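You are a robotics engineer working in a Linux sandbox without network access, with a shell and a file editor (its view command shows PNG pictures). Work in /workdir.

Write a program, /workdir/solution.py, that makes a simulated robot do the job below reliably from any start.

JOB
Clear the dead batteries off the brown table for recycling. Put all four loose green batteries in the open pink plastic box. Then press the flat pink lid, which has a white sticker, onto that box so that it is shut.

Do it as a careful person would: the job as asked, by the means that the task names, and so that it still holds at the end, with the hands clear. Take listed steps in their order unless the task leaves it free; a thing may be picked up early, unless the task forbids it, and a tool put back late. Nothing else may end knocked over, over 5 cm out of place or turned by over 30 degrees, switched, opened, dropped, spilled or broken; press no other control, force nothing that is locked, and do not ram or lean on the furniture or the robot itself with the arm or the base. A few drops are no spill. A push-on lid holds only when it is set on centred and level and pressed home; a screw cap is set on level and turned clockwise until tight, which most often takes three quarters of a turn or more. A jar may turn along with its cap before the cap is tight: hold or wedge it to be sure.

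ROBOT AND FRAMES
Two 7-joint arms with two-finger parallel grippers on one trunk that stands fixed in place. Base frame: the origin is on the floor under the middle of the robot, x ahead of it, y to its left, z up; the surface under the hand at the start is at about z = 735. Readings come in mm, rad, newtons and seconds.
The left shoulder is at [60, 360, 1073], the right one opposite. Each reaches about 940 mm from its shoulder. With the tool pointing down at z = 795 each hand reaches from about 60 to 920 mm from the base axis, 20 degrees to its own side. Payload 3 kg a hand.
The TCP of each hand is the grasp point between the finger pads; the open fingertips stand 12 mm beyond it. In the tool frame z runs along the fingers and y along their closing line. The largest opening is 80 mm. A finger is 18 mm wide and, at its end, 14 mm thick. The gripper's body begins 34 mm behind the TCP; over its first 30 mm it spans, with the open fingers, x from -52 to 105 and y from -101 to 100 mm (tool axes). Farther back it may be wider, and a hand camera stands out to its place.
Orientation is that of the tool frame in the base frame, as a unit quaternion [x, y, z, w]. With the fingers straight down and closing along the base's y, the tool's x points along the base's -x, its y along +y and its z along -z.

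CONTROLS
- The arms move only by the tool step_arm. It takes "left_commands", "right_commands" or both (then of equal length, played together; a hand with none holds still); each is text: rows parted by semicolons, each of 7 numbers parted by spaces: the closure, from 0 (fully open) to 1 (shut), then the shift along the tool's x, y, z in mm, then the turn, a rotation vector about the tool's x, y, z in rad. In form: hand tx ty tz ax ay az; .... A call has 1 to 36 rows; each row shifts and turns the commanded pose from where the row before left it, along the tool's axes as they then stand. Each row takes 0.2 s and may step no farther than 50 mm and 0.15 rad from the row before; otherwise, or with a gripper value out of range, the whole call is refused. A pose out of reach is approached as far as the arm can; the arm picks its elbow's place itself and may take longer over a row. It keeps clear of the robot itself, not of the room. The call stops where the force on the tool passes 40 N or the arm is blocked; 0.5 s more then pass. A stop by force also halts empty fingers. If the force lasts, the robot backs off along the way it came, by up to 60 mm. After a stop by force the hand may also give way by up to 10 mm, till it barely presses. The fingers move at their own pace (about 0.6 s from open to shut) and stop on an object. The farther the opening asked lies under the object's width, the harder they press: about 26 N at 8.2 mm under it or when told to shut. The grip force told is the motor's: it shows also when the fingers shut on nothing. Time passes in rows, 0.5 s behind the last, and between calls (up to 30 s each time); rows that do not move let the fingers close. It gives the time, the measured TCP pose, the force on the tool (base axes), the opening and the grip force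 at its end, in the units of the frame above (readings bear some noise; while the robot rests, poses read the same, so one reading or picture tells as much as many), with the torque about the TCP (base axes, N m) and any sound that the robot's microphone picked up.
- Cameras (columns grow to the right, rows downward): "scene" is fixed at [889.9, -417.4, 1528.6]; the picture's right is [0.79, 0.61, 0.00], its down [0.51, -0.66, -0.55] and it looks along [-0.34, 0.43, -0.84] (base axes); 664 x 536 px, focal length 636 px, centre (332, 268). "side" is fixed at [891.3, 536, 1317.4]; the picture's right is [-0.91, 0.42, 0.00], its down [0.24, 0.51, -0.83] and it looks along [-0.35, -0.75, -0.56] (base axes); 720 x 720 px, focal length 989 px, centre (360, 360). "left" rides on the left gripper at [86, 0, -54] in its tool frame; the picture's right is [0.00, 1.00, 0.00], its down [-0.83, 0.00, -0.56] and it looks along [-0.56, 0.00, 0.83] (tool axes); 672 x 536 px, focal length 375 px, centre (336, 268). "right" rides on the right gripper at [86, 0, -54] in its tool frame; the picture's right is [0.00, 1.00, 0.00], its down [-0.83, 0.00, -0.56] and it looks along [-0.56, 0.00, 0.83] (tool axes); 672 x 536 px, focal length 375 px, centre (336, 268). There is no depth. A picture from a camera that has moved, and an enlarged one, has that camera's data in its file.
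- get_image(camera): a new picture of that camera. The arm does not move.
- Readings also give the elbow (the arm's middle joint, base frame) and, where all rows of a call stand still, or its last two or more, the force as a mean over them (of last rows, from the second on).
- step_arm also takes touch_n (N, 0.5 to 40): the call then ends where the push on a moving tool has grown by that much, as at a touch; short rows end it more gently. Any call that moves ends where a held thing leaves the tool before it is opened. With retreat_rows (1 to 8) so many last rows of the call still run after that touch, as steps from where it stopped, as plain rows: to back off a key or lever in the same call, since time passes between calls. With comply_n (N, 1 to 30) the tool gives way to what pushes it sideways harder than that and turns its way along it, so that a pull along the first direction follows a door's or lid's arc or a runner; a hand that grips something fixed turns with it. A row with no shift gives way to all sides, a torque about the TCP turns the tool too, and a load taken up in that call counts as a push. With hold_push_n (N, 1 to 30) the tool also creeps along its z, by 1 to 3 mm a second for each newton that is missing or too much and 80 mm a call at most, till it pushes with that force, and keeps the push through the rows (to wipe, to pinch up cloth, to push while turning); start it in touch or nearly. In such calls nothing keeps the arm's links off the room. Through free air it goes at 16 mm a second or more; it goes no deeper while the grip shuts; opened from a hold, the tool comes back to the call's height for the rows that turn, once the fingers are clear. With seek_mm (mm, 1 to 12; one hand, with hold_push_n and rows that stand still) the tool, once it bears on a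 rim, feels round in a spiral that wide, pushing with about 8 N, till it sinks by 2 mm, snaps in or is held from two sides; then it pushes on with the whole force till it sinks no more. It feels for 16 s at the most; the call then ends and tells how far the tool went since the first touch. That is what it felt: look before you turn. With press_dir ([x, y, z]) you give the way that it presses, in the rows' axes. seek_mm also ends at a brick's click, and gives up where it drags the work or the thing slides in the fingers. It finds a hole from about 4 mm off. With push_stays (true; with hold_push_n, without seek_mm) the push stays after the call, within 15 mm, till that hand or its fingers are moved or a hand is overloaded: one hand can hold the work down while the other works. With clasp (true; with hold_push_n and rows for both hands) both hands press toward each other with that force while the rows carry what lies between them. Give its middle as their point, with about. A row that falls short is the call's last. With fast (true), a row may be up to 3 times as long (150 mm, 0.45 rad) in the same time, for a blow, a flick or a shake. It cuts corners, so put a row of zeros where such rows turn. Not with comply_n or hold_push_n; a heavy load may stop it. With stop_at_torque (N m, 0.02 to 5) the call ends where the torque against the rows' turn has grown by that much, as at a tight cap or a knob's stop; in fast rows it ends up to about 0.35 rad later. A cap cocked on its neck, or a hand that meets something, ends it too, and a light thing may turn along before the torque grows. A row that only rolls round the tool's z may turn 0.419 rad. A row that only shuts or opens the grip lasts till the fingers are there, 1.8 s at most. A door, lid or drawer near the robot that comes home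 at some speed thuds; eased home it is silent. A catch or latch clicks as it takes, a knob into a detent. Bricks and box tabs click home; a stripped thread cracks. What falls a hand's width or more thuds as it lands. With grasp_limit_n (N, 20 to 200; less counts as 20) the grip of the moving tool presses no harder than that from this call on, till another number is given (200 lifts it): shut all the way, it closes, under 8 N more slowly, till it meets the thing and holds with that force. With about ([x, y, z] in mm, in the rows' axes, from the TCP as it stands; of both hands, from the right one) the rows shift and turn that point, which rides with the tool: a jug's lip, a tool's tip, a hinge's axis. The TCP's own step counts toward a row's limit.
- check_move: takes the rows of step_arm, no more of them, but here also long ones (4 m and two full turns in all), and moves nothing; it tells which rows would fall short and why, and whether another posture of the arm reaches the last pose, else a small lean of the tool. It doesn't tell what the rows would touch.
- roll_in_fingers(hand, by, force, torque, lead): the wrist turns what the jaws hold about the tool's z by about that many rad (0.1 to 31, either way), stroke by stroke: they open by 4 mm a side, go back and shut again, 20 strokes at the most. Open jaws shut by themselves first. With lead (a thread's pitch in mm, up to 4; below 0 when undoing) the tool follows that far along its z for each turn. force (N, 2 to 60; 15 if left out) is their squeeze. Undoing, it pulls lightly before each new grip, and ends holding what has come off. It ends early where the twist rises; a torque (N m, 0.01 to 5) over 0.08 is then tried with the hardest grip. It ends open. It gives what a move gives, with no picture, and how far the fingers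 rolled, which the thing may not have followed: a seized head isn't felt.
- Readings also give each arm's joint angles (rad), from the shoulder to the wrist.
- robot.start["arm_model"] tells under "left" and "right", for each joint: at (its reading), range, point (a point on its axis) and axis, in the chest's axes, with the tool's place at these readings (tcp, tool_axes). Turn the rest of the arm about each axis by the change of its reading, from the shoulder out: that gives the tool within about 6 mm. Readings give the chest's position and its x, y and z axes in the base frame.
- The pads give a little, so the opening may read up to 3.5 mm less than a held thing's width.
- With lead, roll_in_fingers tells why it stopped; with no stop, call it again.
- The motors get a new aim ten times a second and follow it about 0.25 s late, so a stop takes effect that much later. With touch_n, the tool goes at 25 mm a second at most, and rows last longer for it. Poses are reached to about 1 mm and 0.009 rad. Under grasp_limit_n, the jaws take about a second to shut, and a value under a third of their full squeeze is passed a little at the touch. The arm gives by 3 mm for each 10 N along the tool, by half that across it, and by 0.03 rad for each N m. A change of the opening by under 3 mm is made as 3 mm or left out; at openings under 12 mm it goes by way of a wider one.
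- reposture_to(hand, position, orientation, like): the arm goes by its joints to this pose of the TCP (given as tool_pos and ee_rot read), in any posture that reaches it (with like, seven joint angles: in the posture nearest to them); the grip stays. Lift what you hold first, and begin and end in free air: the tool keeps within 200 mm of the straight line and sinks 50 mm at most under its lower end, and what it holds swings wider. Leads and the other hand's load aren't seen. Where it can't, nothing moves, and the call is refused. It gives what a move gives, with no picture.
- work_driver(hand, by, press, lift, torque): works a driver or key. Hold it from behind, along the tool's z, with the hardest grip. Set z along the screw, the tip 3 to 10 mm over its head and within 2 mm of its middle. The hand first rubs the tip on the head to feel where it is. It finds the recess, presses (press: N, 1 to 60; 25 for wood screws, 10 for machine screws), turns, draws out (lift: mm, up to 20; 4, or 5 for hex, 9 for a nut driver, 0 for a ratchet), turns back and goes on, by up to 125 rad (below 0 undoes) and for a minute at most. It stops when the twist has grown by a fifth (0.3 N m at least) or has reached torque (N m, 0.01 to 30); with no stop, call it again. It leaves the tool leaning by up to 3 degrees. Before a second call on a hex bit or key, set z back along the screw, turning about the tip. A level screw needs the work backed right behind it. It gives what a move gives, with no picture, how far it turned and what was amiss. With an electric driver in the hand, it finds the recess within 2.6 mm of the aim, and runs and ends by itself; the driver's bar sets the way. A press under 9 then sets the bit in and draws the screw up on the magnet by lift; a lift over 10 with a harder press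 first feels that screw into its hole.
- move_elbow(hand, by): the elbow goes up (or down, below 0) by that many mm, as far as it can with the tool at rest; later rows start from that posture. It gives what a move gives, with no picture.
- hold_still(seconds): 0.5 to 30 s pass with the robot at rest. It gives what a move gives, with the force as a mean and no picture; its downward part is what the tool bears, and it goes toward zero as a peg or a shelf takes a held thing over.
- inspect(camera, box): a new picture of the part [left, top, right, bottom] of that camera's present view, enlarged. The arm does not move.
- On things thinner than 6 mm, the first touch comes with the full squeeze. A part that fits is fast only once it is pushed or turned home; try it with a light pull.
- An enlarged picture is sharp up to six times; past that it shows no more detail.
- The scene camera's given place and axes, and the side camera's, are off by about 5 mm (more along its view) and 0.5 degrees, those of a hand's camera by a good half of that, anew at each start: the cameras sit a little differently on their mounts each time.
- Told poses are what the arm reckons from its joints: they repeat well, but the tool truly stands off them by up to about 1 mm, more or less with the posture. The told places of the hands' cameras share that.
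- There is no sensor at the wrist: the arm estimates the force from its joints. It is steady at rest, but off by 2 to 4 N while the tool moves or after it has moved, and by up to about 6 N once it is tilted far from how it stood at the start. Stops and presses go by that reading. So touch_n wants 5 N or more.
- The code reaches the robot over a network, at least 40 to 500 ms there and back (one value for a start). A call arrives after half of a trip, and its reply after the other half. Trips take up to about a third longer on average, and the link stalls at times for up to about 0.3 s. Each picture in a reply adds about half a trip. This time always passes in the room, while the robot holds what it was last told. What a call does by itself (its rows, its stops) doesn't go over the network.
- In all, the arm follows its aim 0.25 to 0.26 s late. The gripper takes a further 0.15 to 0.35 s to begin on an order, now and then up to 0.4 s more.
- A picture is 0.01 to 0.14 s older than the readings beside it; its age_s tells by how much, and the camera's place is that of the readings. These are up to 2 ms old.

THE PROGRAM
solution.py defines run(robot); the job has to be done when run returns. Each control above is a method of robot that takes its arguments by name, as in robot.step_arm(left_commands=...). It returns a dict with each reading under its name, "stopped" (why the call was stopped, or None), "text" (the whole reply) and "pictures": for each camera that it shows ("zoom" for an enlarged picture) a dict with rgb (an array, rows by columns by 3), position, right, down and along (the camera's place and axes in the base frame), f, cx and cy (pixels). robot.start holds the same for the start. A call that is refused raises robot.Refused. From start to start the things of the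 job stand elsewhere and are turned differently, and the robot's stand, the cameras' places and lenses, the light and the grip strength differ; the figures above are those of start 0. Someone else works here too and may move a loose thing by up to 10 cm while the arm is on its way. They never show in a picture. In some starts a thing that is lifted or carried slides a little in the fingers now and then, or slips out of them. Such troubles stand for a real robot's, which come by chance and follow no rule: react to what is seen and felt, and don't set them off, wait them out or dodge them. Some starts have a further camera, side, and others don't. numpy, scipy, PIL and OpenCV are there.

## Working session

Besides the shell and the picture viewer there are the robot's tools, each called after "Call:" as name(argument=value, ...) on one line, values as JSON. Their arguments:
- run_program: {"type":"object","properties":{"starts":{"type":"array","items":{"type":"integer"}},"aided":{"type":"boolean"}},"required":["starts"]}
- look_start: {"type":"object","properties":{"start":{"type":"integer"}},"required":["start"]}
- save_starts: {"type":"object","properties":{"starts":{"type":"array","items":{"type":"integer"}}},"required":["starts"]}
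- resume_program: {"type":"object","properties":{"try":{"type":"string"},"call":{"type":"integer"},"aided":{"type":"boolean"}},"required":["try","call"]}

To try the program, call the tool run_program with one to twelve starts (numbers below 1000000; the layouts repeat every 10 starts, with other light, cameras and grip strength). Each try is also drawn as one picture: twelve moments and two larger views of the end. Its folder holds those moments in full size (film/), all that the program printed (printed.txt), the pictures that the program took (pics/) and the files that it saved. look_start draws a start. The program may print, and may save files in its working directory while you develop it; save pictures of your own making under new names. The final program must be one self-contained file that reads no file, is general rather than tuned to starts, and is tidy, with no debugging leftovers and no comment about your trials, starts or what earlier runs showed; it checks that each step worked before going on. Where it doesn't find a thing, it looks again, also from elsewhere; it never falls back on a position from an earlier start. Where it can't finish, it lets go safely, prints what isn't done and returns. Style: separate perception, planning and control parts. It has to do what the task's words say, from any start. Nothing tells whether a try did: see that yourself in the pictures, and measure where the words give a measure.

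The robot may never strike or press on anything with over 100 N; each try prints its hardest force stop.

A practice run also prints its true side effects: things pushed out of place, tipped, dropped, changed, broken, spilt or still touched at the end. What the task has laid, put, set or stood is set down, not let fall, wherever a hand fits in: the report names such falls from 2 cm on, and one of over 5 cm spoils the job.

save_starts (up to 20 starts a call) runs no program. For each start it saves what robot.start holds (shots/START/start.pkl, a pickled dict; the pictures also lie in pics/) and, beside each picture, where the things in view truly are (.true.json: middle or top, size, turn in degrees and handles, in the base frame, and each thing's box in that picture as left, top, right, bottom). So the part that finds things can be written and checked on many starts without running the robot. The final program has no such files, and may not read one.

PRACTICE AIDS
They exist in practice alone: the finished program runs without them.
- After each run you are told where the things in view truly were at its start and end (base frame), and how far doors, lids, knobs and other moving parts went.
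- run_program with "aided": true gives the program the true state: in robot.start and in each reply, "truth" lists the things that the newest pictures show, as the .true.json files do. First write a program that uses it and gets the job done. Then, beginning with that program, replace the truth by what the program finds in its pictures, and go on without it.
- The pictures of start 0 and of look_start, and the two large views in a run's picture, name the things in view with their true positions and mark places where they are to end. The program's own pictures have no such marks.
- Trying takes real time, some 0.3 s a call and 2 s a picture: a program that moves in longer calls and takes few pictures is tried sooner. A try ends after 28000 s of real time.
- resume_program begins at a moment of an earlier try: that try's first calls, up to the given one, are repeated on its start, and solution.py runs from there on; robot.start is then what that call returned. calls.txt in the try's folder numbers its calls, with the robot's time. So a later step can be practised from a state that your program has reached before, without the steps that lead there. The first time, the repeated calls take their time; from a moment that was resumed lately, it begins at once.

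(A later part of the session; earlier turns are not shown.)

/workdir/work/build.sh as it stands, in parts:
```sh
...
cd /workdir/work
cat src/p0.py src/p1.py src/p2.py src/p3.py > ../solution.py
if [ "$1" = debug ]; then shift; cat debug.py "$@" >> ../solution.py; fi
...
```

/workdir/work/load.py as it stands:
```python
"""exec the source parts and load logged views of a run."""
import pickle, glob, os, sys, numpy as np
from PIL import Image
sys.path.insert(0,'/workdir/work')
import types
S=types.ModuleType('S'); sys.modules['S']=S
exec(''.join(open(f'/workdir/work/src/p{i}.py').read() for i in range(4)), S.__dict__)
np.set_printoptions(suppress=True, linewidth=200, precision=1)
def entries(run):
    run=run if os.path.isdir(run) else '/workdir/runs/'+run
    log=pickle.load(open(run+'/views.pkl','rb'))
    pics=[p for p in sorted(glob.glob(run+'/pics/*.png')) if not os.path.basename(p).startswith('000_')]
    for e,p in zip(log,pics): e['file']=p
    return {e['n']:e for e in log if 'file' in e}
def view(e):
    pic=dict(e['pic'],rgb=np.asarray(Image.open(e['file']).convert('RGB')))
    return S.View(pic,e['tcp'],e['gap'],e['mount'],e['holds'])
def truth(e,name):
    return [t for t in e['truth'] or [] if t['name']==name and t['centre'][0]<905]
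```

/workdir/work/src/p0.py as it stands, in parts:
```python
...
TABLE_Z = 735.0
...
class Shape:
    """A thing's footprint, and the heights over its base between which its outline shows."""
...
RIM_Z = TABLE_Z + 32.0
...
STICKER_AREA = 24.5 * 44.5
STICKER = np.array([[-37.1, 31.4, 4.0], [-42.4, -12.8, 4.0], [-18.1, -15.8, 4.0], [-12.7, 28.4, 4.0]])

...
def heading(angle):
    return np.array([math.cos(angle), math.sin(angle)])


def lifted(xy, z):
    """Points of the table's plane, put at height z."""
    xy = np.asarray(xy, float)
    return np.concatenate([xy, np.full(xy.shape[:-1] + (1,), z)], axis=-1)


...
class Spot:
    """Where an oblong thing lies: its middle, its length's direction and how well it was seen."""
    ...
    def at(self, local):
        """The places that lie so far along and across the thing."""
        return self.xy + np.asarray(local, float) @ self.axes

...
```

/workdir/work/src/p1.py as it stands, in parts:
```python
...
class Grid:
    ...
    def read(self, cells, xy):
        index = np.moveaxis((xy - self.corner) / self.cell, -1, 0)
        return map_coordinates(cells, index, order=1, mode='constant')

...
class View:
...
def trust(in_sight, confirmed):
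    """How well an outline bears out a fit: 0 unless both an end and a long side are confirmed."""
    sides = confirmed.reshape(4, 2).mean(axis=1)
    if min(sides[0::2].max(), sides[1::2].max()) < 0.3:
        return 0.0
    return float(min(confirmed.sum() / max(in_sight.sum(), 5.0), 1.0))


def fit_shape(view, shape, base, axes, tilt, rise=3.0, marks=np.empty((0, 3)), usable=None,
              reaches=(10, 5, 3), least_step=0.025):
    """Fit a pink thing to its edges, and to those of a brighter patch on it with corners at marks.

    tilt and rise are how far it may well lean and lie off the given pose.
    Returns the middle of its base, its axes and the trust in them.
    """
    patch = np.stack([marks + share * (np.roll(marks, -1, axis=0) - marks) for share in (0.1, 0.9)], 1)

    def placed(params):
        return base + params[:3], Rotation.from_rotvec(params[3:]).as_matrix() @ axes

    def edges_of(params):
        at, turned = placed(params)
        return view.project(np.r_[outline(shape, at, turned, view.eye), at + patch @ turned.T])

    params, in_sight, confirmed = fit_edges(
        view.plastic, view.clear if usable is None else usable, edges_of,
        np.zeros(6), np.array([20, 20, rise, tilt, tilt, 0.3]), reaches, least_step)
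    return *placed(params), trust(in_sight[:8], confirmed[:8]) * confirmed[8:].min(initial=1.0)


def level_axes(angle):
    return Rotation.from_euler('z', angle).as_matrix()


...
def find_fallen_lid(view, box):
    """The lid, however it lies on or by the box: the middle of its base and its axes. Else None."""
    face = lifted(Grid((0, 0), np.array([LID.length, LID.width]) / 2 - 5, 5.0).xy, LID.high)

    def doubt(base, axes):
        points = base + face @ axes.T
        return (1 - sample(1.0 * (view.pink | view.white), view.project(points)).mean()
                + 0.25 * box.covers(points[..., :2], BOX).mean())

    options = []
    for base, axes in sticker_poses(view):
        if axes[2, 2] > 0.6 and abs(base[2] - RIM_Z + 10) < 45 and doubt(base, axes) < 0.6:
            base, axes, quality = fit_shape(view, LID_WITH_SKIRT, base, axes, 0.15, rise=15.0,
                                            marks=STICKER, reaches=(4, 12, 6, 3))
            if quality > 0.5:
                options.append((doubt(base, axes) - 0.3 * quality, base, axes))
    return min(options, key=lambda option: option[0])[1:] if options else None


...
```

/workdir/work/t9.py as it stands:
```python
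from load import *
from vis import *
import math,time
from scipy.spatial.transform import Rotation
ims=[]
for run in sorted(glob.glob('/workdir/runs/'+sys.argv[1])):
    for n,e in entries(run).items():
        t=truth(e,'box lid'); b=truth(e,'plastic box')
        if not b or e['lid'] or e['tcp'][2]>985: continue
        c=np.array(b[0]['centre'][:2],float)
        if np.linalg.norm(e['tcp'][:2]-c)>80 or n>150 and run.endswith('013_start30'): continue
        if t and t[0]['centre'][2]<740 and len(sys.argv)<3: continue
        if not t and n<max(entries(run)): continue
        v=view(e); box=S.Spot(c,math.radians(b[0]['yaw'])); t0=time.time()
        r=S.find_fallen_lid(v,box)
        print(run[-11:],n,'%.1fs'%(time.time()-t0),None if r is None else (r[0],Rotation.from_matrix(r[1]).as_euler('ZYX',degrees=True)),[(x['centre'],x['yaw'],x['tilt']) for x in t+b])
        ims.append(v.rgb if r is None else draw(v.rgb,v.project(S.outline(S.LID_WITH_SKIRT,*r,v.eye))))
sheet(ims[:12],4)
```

```bash
cd /workdir/work; python - <<'E'
import numpy as np, math
from load import S
print(S.Spot(np.array([-29.6,8.1]),math.radians(82.2)).at(np.array([(1,1),(-1,1),(-1,-1),(1,-1)])*[22.3,12.1]))
def sub(f,a,b):
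    s=open(f).read(); assert s.count(a)==1,(f,a,s.count(a)); open(f,'w').write(s.replace(a,b))
sub('src/p0.py','[[-37.1, 31.4, 4.0], [-42.4, -12.8, 4.0], [-18.1, -15.8, 4.0], [-12.7, 28.4, 4.0]]','[[-38.6, 31.8, 4.0], [-44.6, -12.4, 4.0], [-20.6, -15.6, 4.0], [-14.6, 28.6, 4.0]]')
sub('src/p1.py','''    return *placed(params), trust(in_sight[:8], confirmed[:8]) * confirmed[8:].min(initial=1.0)
''','''    return *placed(params), trust(in_sight, confirmed)
''')
sub('src/p1.py','''    sides = confirmed.reshape(4, 2).mean(axis=1)''','''    sides = confirmed[:8].reshape(4, 2).mean(axis=1)''')
sub('src/p1.py','''            if quality > 0.5:
''','''            if quality > 0.65:
''')
sub('src/p1.py','abs(base[2] - RIM_Z + 10) < 45','abs(base[2] - TABLE_Z - 10) < 45')
sub('src/p1.py','reaches=(4, 12, 6, 3))','reaches=(12, 6, 3))')
E
python t9.py '01[23]_*' all
```

```text
[[-38.6  31.8]
 [-44.6 -12.4]
 [-20.6 -15.6]
 [-14.6  28.6]]
012_start23 14 0.3s None [([728.0, 100.0, 737.0], -90.0, 1), ([828.0, 118.0, 751.0], 87.0, 0)]
012_start23 21 0.0s None [([728.0, 100.0, 737.0], -90.0, 1), ([828.0, 118.0, 751.0], 87.0, 0)]
012_start23 30 0.1s None [([728.0, 100.0, 737.0], -90.0, 1), ([828.0, 118.0, 751.0], 87.0, 0)]
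012_start23 38 0.0s None [([728.0, 100.0, 737.0], -90.0, 1), ([828.0, 114.0, 751.0], 87.0, 0)]
012_start23 47 0.2s None [([728.0, 100.0, 737.0], -90.0, 1), ([828.0, 114.0, 751.0], 87.0, 0)]
012_start23 55 0.2s (array([ 986. , -117.2,  741.8]), array([-35.7,  17.3, -18.1])) [([728.0, 100.0, 737.0], -90.0, 1), ([827.0, 114.0, 751.0], 87.0, 0)]
012_start23 78 0.3s None [([728.0, 100.0, 737.0], -90.0, 1), ([827.0, 114.0, 751.0], 87.0, 0)]
012_start23 86 0.0s None [([728.0, 100.0, 737.0], -90.0, 1), ([828.0, 113.0, 751.0], 87.0, 0)]
012_start23 88 0.2s (array([723.8,  94.2, 728.9]), array([91.2,  1.2,  0.3])) [([728.0, 100.0, 737.0], -90.0, 1), ([828.0, 113.0, 751.0], 87.0, 0)]
012_start23 106 0.1s (array([829.1, 114.7, 764.8]), array([87.4,  1.2,  0.2])) [([827.0, 114.0, 768.0], -93.0, 0), ([829.0, 114.0, 751.0], 87.0, 0)]
012_start24 14 0.0s None [([728.0, 150.0, 737.0], -90.0, 1), ([608.0, -73.0, 751.0], -23.0, 0)]
012_start24 21 0.0s None [([728.0, 150.0, 737.0], -90.0, 1), ([608.0, -73.0, 751.0], -23.0, 0)]
012_start24 30 0.1s None [([728.0, 150.0, 737.0], -90.0, 1), ([608.0, -73.0, 751.0], -23.0, 0)]
012_start24 38 0.0s None [([728.0, 150.0, 737.0], -90.0, 1), ([609.0, -73.0, 751.0], -23.0, 0)]
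012_start24 47 0.2s None [([728.0, 150.0, 737.0], -90.0, 1), ([609.0, -73.0, 751.0], -23.0, 0)]
012_start24 55 0.1s None [([728.0, 150.0, 737.0], -90.0, 1), ([610.0, -73.0, 751.0], -23.0, 0)]
012_start24 64 0.3s None [([728.0, 150.0, 737.0], -90.0, 1), ([610.0, -73.0, 751.0], -23.0, 0)]
012_start24 71 0.0s None [([728.0, 150.0, 737.0], -90.0, 1), ([610.0, -73.0, 751.0], -23.0, 0)]
012_start24 74 0.0s None [([728.0, 150.0, 737.0], -90.0, 1), ([610.0, -73.0, 751.0], -23.0, 0)]
012_start24 92 0.1s (array([607.9, -72.2, 764.8]), array([157.4,   1.3,   0.2])) [([608.0, -75.0, 768.0], -23.0, 0), ([609.0, -73.0, 751.0], -22.0, 0)]
012_start28 24 0.1s None [([678.0, 150.0, 737.0], -90.0, 1), ([796.0, 102.0, 751.0], 64.0, 0)]
012_start28 31 0.3s None [([678.0, 150.0, 737.0], -90.0, 1), ([797.0, 102.0, 751.0], 64.0, 0)]
012_start28 40 0.3s None [([678.0, 150.0, 737.0], -90.0, 1), ([797.0, 102.0, 751.0], 64.0, 0)]
012_start28 48 0.2s None [([678.0, 150.0, 737.0], -90.0, 1), ([796.0, 99.0, 751.0], 64.0, 0)]
012_start28 57 0.3s None [([678.0, 150.0, 737.0], -90.0, 1), ([796.0, 99.0, 751.0], 64.0, 0)]
012_start28 65 0.2s None [([678.0, 150.0, 737.0], -90.0, 1), ([794.0, 96.0, 751.0], 64.0, 0)]
012_start28 74 0.1s None [([678.0, 150.0, 737.0], -90.0, 1), ([794.0, 96.0, 751.0], 64.0, 0)]
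012_start28 81 0.3s None [([678.0, 150.0, 737.0], -90.0, 1), ([794.0, 96.0, 751.0], 64.0, 0)]
012_start28 83 0.1s None [([678.0, 150.0, 737.0], -90.0, 1), ([794.0, 96.0, 751.0], 64.0, 0)]
012_start28 90 0.0s None [([678.0, 150.0, 737.0], -90.0, 1), ([794.0, 96.0, 751.0], 64.0, 0)]
012_start28 92 0.1s None [([678.0, 150.0, 737.0], -90.0, 1), ([794.0, 96.0, 751.0], 64.0, 0)]
012_start28 110 0.1s (array([797.1,  97. , 764.3]), array([63.9,  0.6,  0.1])) [([796.0, 98.0, 768.0], -116.0, 0), ([798.0, 97.0, 751.0], 64.0, 0)]
013_start30 14 0.0s None [([778.0, 100.0, 737.0], -90.0, 1), ([756.0, -105.0, 751.0], 170.0, 0)]
013_start30 21 0.4s None [([778.0, 100.0, 737.0], -90.0, 1), ([756.0, -105.0, 751.0], 170.0, 0)]
013_start30 30 0.3s None [([778.0, 100.0, 737.0], -90.0, 1), ([756.0, -105.0, 751.0], 170.0, 0)]
013_start30 38 0.1s None [([778.0, 100.0, 737.0], -90.0, 1), ([757.0, -105.0, 751.0], 170.0, 0)]
013_start30 47 0.2s None [([778.0, 100.0, 737.0], -90.0, 1), ([757.0, -105.0, 751.0], 170.0, 0)]
013_start30 55 0.1s None [([778.0, 100.0, 737.0], -90.0, 1), ([757.0, -105.0, 751.0], 170.0, 0)]
013_start30 64 0.0s None [([778.0, 100.0, 737.0], -90.0, 1), ([757.0, -105.0, 751.0], 170.0, 0)]
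013_start30 71 0.0s None [([778.0, 100.0, 737.0], -90.0, 1), ([757.0, -105.0, 751.0], 170.0, 0)]
013_start30 88 0.0s None [([560.0, -104.0, 737.0], -14.0, 1), ([759.0, -106.0, 751.0], 171.0, 0)]
013_start30 90 0.1s None [([560.0, -104.0, 737.0], -14.0, 1), ([759.0, -106.0, 751.0], 171.0, 0)]
013_start30 92 0.0s None [([560.0, -104.0, 737.0], -14.0, 1), ([759.0, -106.0, 751.0], 171.0, 0)]
013_start30 108 0.1s (array([ 734.3, -117.8,  763.4]), array([169.9,  -1. ,  -0.5])) [([734.0, -120.0, 768.0], -10.0, 0), ([759.0, -106.0, 751.0], 171.0, 0)]
013_start30 124 0.6s (array([ 733. , -117.9,  765. ]), array([169.2,   3.4,   2. ])) [([734.0, -120.0, 768.0], -10.0, 0), ([759.0, -106.0, 751.0], 171.0, 0)]
013_start30 136 0.3s (array([ 718.2, -156.5,  751.3]), array([175.3,   0.3, -33.5])) [([718.0, -158.0, 757.0], -5.0, 33), ([760.0, -110.0, 751.0], 175.0, 0)]
013_start31 14 0.0s None [([678.0, 150.0, 737.0], -90.0, 1), ([787.0, -185.0, 751.0], -165.0, 0)]
013_start31 21 0.0s None [([678.0, 150.0, 737.0], -90.0, 1), ([787.0, -185.0, 751.0], -165.0, 0)]
013_start31 30 0.0s None [([678.0, 150.0, 737.0], -90.0, 1), ([787.0, -185.0, 751.0], -165.0, 0)]
013_start31 38 0.0s None [([678.0, 150.0, 737.0], -90.0, 1), ([787.0, -186.0, 751.0], -165.0, 0)]
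013_start31 47 0.0s None [([678.0, 150.0, 737.0], -90.0, 1), ([787.0, -186.0, 751.0], -165.0, 0)]
013_start31 55 0.0s None [([678.0, 150.0, 737.0], -90.0, 1), ([787.0, -186.0, 751.0], -165.0, 0)]
013_start31 64 0.0s None [([678.0, 150.0, 737.0], -90.0, 1), ([787.0, -186.0, 751.0], -165.0, 0)]
013_start31 71 0.0s None [([678.0, 150.0, 737.0], -90.0, 1), ([788.0, -185.0, 751.0], -165.0, 0)]
013_start31 88 0.0s None [([730.0, -15.0, 737.0], 0.0, 1), ([788.0, -185.0, 751.0], -165.0, 0)]
013_start31 106 0.1s (array([ 786.6, -186.4,  764.3]), array([-165.4,    0.7,    0. ])) [([788.0, -189.0, 768.0], 14.0, 0), ([788.0, -187.0, 751.0], -166.0, 0)]
013_start32 14 0.0s None [([678.0, 150.0, 737.0], -90.0, 1), ([580.0, -23.0, 751.0], -94.0, 0)]
013_start32 21 0.3s (array([683.9, 154.8, 732.3]), array([92. , -1.4,  2. ])) [([678.0, 150.0, 737.0], -90.0, 1), ([580.0, -23.0, 751.0], -93.0, 0)]
013_start32 30 0.2s (array([687.8, 156.9, 730.8]), array([92.9, -1.7,  1.8])) [([678.0, 150.0, 737.0], -90.0, 1), ([580.0, -23.0, 751.0], -93.0, 0)]
013_start32 38 0.2s (array([683.7, 154.7, 732.3]), array([92.2, -1.5,  1.9])) [([678.0, 150.0, 737.0], -90.0, 1), ([581.0, -23.0, 751.0], -93.0, 0)]
013_start32 47 0.2s (array([686.3, 155.8, 731.8]), array([93. , -1.5,  2.1])) [([678.0, 150.0, 737.0], -90.0, 1), ([581.0, -23.0, 751.0], -93.0, 0)]
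013_start32 55 0.2s (array([683.8, 154.6, 732.1]), array([92.2, -1.5,  2. ])) [([678.0, 150.0, 737.0], -90.0, 1), ([581.0, -23.0, 751.0], -94.0, 0)]
013_start32 64 0.2s (array([685. , 154.6, 732.6]), array([92.8, -1.3,  2.4])) [([678.0, 150.0, 737.0], -90.0, 1), ([581.0, -23.0, 751.0], -94.0, 0)]
013_start32 71 0.2s (array([683.7, 154.3, 732.4]), array([92.1, -1.5,  2. ])) [([678.0, 150.0, 737.0], -90.0, 1), ([581.0, -23.0, 751.0], -94.0, 0)]
013_start32 74 0.0s None [([678.0, 150.0, 737.0], -90.0, 1), ([581.0, -23.0, 751.0], -94.0, 0)]
013_start32 92 0.2s (array([580.4, -23.5, 763.9]), array([86.4,  0.3,  0.1])) [([579.0, -22.0, 768.0], -94.0, 0), ([581.0, -23.0, 751.0], -93.0, 0)]
013_start33 14 0.2s None [([728.0, 100.0, 737.0], -90.0, 1), ([828.0, 118.0, 751.0], 87.0, 0)]
013_start33 21 0.0s None [([728.0, 100.0, 737.0], -90.0, 1), ([827.0, 118.0, 751.0], 87.0, 0)]
013_start33 30 0.2s None [([728.0, 100.0, 737.0], -90.0, 1), ([827.0, 118.0, 751.0], 87.0, 0)]
013_start33 38 0.0s None [([728.0, 100.0, 737.0], -90.0, 1), ([828.0, 118.0, 751.0], 87.0, 0)]
013_start33 47 0.1s None [([728.0, 100.0, 737.0], -90.0, 1), ([828.0, 118.0, 751.0], 87.0, 0)]
013_start33 55 0.0s None [([728.0, 100.0, 737.0], -90.0, 1), ([828.0, 117.0, 751.0], 87.0, 0)]
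013_start33 78 0.1s None [([728.0, 100.0, 737.0], -90.0, 1), ([828.0, 117.0, 751.0], 87.0, 0)]
013_start33 85 0.0s None [([728.0, 100.0, 737.0], -90.0, 1), ([828.0, 117.0, 751.0], 87.0, 0)]
013_start33 87 0.7s None [([728.0, 100.0, 737.0], -90.0, 1), ([828.0, 117.0, 751.0], 87.0, 0)]
013_start33 105 0.2s (array([827.8, 118.4, 764.9]), array([86.8,  0.3, -0. ])) [([826.0, 118.0, 768.0], -93.0, 0), ([828.0, 118.0, 751.0], 86.0, 0)]
013_start34 14 0.0s None [([728.0, 150.0, 737.0], -90.0, 1), ([664.0, -88.0, 751.0], -22.0, 0)]
013_start34 16 0.0s None [([728.0, 150.0, 737.0], -90.0, 1), ([664.0, -88.0, 751.0], -22.0, 0)]
013_start34 23 0.0s None [([728.0, 150.0, 737.0], -90.0, 1), ([664.0, -88.0, 751.0], -22.0, 0)]
013_start34 32 0.0s None [([728.0, 150.0, 737.0], -90.0, 1), ([664.0, -88.0, 751.0], -22.0, 0)]
013_start34 40 0.0s None [([728.0, 150.0, 737.0], -90.0, 1), ([664.0, -88.0, 751.0], -22.0, 0)]
013_start34 61 0.0s None [([728.0, 150.0, 737.0], -90.0, 1), ([664.0, -88.0, 751.0], -22.0, 0)]
013_start34 69 0.0s None [([728.0, 150.0, 737.0], -90.0, 1), ([665.0, -89.0, 751.0], -22.0, 0)]
013_start34 78 0.0s None [([728.0, 150.0, 737.0], -90.0, 1), ([665.0, -89.0, 751.0], -22.0, 0)]
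013_start34 85 0.0s None [([728.0, 150.0, 737.0], -90.0, 1), ([666.0, -88.0, 751.0], -22.0, 0)]
013_start34 88 0.0s None [([728.0, 150.0, 737.0], -90.0, 1), ([666.0, -88.0, 751.0], -22.0, 0)]
013_start34 106 0.0s (array([664.1, -88.2, 765.8]), array([158.4,   1.4,  -0. ])) [([664.0, -90.0, 768.0], -22.0, 0), ([664.0, -88.0, 751.0], -22.0, 0)]
013_start35 14 0.3s None [([728.0, 200.0, 737.0], -90.0, 1), ([662.0, 33.0, 751.0], 123.0, 0)]
013_start35 21 0.2s None [([728.0, 200.0, 737.0], -90.0, 1), ([662.0, 33.0, 751.0], 123.0, 0)]
013_start35 30 0.0s None [([728.0, 200.0, 737.0], -90.0, 1), ([662.0, 33.0, 751.0], 123.0, 0)]
013_start35 38 0.2s None [([728.0, 200.0, 737.0], -90.0, 1), ([663.0, 32.0, 751.0], 123.0, 0)]
013_start35 47 0.0s None [([728.0, 200.0, 737.0], -90.0, 1), ([663.0, 32.0, 751.0], 123.0, 0)]
013_start35 55 0.2s None [([728.0, 200.0, 737.0], -90.0, 1), ([664.0, 31.0, 751.0], 123.0, 0)]
013_start35 65 0.0s None [([728.0, 200.0, 737.0], -90.0, 1), ([664.0, 31.0, 751.0], 123.0, 0)]
013_start35 72 0.2s None [([728.0, 200.0, 737.0], -90.0, 1), ([664.0, 31.0, 751.0], 123.0, 0)]
013_start35 75 0.0s None [([728.0, 200.0, 737.0], -90.0, 1), ([664.0, 31.0, 751.0], 123.0, 0)]
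013_start35 93 0.0s (array([662.8,  33. , 765.3]), array([123. ,   1.7,   0.4])) [([662.0, 31.0, 768.0], -57.0, 0), ([664.0, 32.0, 751.0], 123.0, 0)]
013_start36 7 0.0s None [([728.0, 150.0, 737.0], -90.0, 1), ([618.0, -88.0, 751.0], 0.0, 0)]
013_start36 26 0.1s None [([728.0, 150.0, 737.0], -90.0, 1), ([618.0, -88.0, 751.0], 0.0, 0)]
013_start36 33 0.0s None [([728.0, 150.0, 737.0], -90.0, 1), ([618.0, -88.0, 751.0], 0.0, 0)]
013_start36 44 0.1s None [([728.0, 150.0, 737.0], -90.0, 1), ([618.0, -88.0, 751.0], 0.0, 0)]
013_start36 52 0.1s None [([728.0, 150.0, 737.0], -90.0, 1), ([617.0, -88.0, 751.0], 0.0, 0)]
013_start36 61 0.0s None [([728.0, 150.0, 737.0], -90.0, 1), ([617.0, -88.0, 751.0], 0.0, 0)]
013_start36 69 0.0s None [([728.0, 150.0, 737.0], -90.0, 1), ([617.0, -88.0, 751.0], 0.0, 0)]
013_start36 78 0.0s None [([728.0, 150.0, 737.0], -90.0, 1), ([617.0, -88.0, 751.0], 0.0, 0)]
013_start36 85 0.2s None [([728.0, 150.0, 737.0], -90.0, 1), ([617.0, -87.0, 751.0], 0.0, 0)]
013_start36 88 0.0s None [([728.0, 150.0, 737.0], -90.0, 1), ([617.0, -87.0, 751.0], 0.0, 0)]
013_start36 106 0.0s (array([617.1, -87.5, 764.1]), array([-179.7,    0.8,   -0.1])) [([616.0, -90.0, 768.0], 0.0, 0), ([616.0, -88.0, 751.0], 0.0, 0)]
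013_start37 14 0.0s None [([678.0, 200.0, 737.0], -90.0, 1), ([632.0, 22.0, 751.0], -144.0, 0)]
013_start37 21 0.0s None [([678.0, 200.0, 737.0], -90.0, 1), ([633.0, 22.0, 751.0], -144.0, 0)]
013_start37 30 0.0s None [([678.0, 200.0, 737.0], -90.0, 1), ([633.0, 22.0, 751.0], -144.0, 0)]
013_start37 38 0.0s None [([678.0, 200.0, 737.0], -90.0, 1), ([632.0, 21.0, 751.0], -144.0, 0)]
013_start37 47 0.0s None [([678.0, 200.0, 737.0], -90.0, 1), ([632.0, 21.0, 751.0], -144.0, 0)]
013_start37 55 0.0s None [([678.0, 200.0, 737.0], -90.0, 1), ([632.0, 21.0, 751.0], -144.0, 0)]
013_start37 64 0.0s None [([678.0, 200.0, 737.0], -90.0, 1), ([632.0, 21.0, 751.0], -144.0, 0)]
013_start37 71 0.0s None [([678.0, 200.0, 737.0], -90.0, 1), ([632.0, 21.0, 751.0], -144.0, 0)]
013_start37 73 0.0s None [([678.0, 200.0, 737.0], -90.0, 1), ([632.0, 21.0, 751.0], -144.0, 0)]
013_start37 91 0.0s (array([631.3,  21.4, 765.6]), array([-143.4,    1.7,    0.2])) [([633.0, 19.0, 768.0], 37.0, 0), ([632.0, 21.0, 751.0], -144.0, 0)]
013_start38 24 0.1s None [([678.0, 150.0, 737.0], -90.0, 1), ([762.0, -12.0, 751.0], 65.0, 0)]
013_start38 31 0.0s None [([678.0, 150.0, 737.0], -90.0, 1), ([762.0, -13.0, 751.0], 66.0, 0)]
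013_start38 40 0.3s None [([678.0, 150.0, 737.0], -90.0, 1), ([762.0, -13.0, 751.0], 66.0, 0)]
013_start38 48 0.0s None [([678.0, 150.0, 737.0], -90.0, 1), ([762.0, -13.0, 751.0], 66.0, 0)]
013_start38 57 0.2s None [([678.0, 150.0, 737.0], -90.0, 1), ([762.0, -13.0, 751.0], 66.0, 0)]
013_start38 65 0.0s None [([678.0, 150.0, 737.0], -90.0, 1), ([761.0, -13.0, 751.0], 66.0, 0)]
013_start38 75 0.3s None [([678.0, 150.0, 737.0], -90.0, 1), ([761.0, -13.0, 751.0], 66.0, 0)]
013_start38 82 0.0s None [([678.0, 150.0, 737.0], -90.0, 1), ([761.0, -13.0, 751.0], 66.0, 0)]
013_start38 85 0.1s None [([678.0, 150.0, 737.0], -90.0, 1), ([761.0, -13.0, 751.0], 66.0, 0)]
013_start38 103 0.1s (array([763.4, -10.4, 765.6]), array([65.6,  0.8,  0.3])) [([761.0, -11.0, 768.0], -114.0, 0), ([762.0, -12.0, 751.0], 66.0, 0)]
013_start39 14 0.0s None [([728.0, 150.0, 737.0], -90.0, 1), ([724.0, 17.0, 751.0], -126.0, 0)]
013_start39 21 0.7s (array([727.4, 150.4, 738.2]), array([91.5,  1.6,  5.6])) [([728.0, 150.0, 737.0], -90.0, 1), ([725.0, 17.0, 751.0], -126.0, 0)]
013_start39 30 0.2s None [([728.0, 150.0, 737.0], -90.0, 1), ([725.0, 17.0, 751.0], -126.0, 0)]
013_start39 38 0.7s (array([727.4, 150.7, 738.1]), array([91.1,  1. ,  5.3])) [([728.0, 150.0, 737.0], -90.0, 1), ([724.0, 17.0, 751.0], -126.0, 0)]
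013_start39 47 0.2s None [([728.0, 150.0, 737.0], -90.0, 1), ([724.0, 17.0, 751.0], -126.0, 0)]
013_start39 55 0.7s (array([728.2, 150.9, 737.4]), array([90.6,  0.4,  4.7])) [([728.0, 150.0, 737.0], -90.0, 1), ([724.0, 17.0, 751.0], -126.0, 0)]
013_start39 64 0.7s (array([729.8, 151. , 735.4]), array([89.4,  0.7,  3.4])) [([728.0, 150.0, 737.0], -90.0, 1), ([724.0, 17.0, 751.0], -126.0, 0)]
013_start39 71 0.7s (array([727.4, 150.5, 738.6]), array([91.4,  1.4,  5.4])) [([728.0, 150.0, 737.0], -90.0, 1), ([724.0, 17.0, 751.0], -126.0, 0)]
013_start39 74 0.3s None [([728.0, 150.0, 737.0], -90.0, 1), ([724.0, 17.0, 751.0], -126.0, 0)]
013_start39 92 0.1s (array([725.3,  18.3, 765.2]), array([54.3,  1.5,  0.3])) [([724.0, 19.0, 768.0], -126.0, 0), ([725.0, 18.0, 751.0], -126.0, 0)]
```

```bash
cd /workdir/work; cat > t12.py <<'E'
from load import *
import math
data=[]
for run in sorted(glob.glob('/workdir/runs/01[0-3]_*')):
    E=entries(run); ref=None
    for n,e in E.items():
        t=truth(e,'box lid'); b=truth(e,'plastic box')
        if not b: continue
        cb=np.array(b[0]['centre'][:2],float)
        if not e['lid'] and np.linalg.norm(e['tcp'][:2]-cb)<8 and e['tcp'][2]<800 and e['gap']>17 and not e['holds']:
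            v=view(e); bb,A,q=S.fit_shape(v,S.BOX,S.lifted(cb,735),S.level_axes(math.radians(b[0]['yaw'])),1e-5)
            if q>.6: ref=(e['hand'],(bb-S.lifted(cb,735))@v.tool_axes)
        if e['lid'] and t and ref and ref[0]==e['hand']:
            c=np.array(t[0]['centre'],float); ang=math.radians(t[0]['yaw'])+math.pi
            v=view(e); v.plastic; v.clear
            data.append((v,S.lifted(c[:2]-2*S.heading(ang+math.pi/2),c[2]-2),ang,ref[1],np.linalg.norm(e['tcp'][:2]-cb)<8))
print(len(data),'box err mean',np.mean([d[3] for d in data],0))
np.set_printoptions(precision=2)
for sh in [(126.3,70.3,-3,4),(126.3,70.3,-3,3),(126.3,70.3,-3,5),(126.3,69.8,-3,4),(126.0,70.0,-3,4),(126.0,70.0,-4,4),(126.0,70.0,-3,3),(126.0,70.0,-4,3),(126.3,70.3,-4,3),(126.0,70.0,-3,5)]:
    r=[]
    for v,base,ang,ref,over in data:
        b,A,q=S.fit_shape(v,S.Shape(*sh),base,S.level_axes(ang),0.1,reaches=(12,6,3))
        r.append([*((b-base)@v.tool_axes-ref),q,math.degrees(A[2]@v.tool_axes.T@v.tool_axes@[1,0,0]),over])
    r=np.array(r); o=r[:,5]>0
    print(sh,'table',r[~o,:5].mean(0),'over box',r[o,:5].mean(0),'sd',r[o,:3].std(0))
E
python t12.py
```

```text
35 box err mean [-0.5  0.   0.3]
(126.3, 70.3, -3, 4) table [-0.53  0.08  0.85  0.98 -0.04] over box [-0.9   0.28  0.82  0.97  0.03] sd [0.6  0.56 0.42]
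(126.3, 70.3, -3, 3) table [-0.2   0.09 -0.2   0.97 -0.11] over box [-0.57  0.3  -0.24  0.96 -0.05] sd [0.59 0.56 0.42]
(126.3, 70.3, -3, 5) table [-0.85  0.06  1.91  0.99  0.04] over box [-1.23  0.26  1.87  0.97  0.1 ] sd [0.6  0.56 0.43]
(126.3, 69.8, -3, 4) table [-0.35  0.05  0.52  0.99  0.16] over box [-0.72  0.26  0.48  0.97  0.22] sd [0.6  0.56 0.42]
(126.0, 70.0, -3, 4) table [-0.28  0.06  0.61  0.99  0.02] over box [-0.65  0.26  0.57  0.97  0.08] sd [0.6  0.56 0.42]
(126.0, 70.0, -4, 4) table [-0.62  0.06  0.67  0.99  0.09] over box [-0.99  0.27  0.63  0.97  0.15] sd [0.61 0.56 0.42]
(126.0, 70.0, -3, 3) table [ 0.05  0.08 -0.44  0.98 -0.06] over box [-0.32  0.28 -0.48  0.97  0.  ] sd [0.59 0.56 0.41]
(126.0, 70.0, -4, 3) table [-0.29  0.08 -0.39  0.99  0.02] over box [-0.67  0.28 -0.43  0.97  0.08] sd [0.61 0.56 0.42]
(126.3, 70.3, -4, 3) table [-0.54  0.09 -0.15  0.98 -0.04] over box [-0.91  0.29 -0.18  0.97  0.03] sd [0.61 0.56 0.42]
(126.0, 70.0, -3, 5) table [-0.6   0.05  1.67  0.99  0.09] over box [-0.98  0.25  1.63  0.97  0.15] sd [0.6  0.56 0.42]
```

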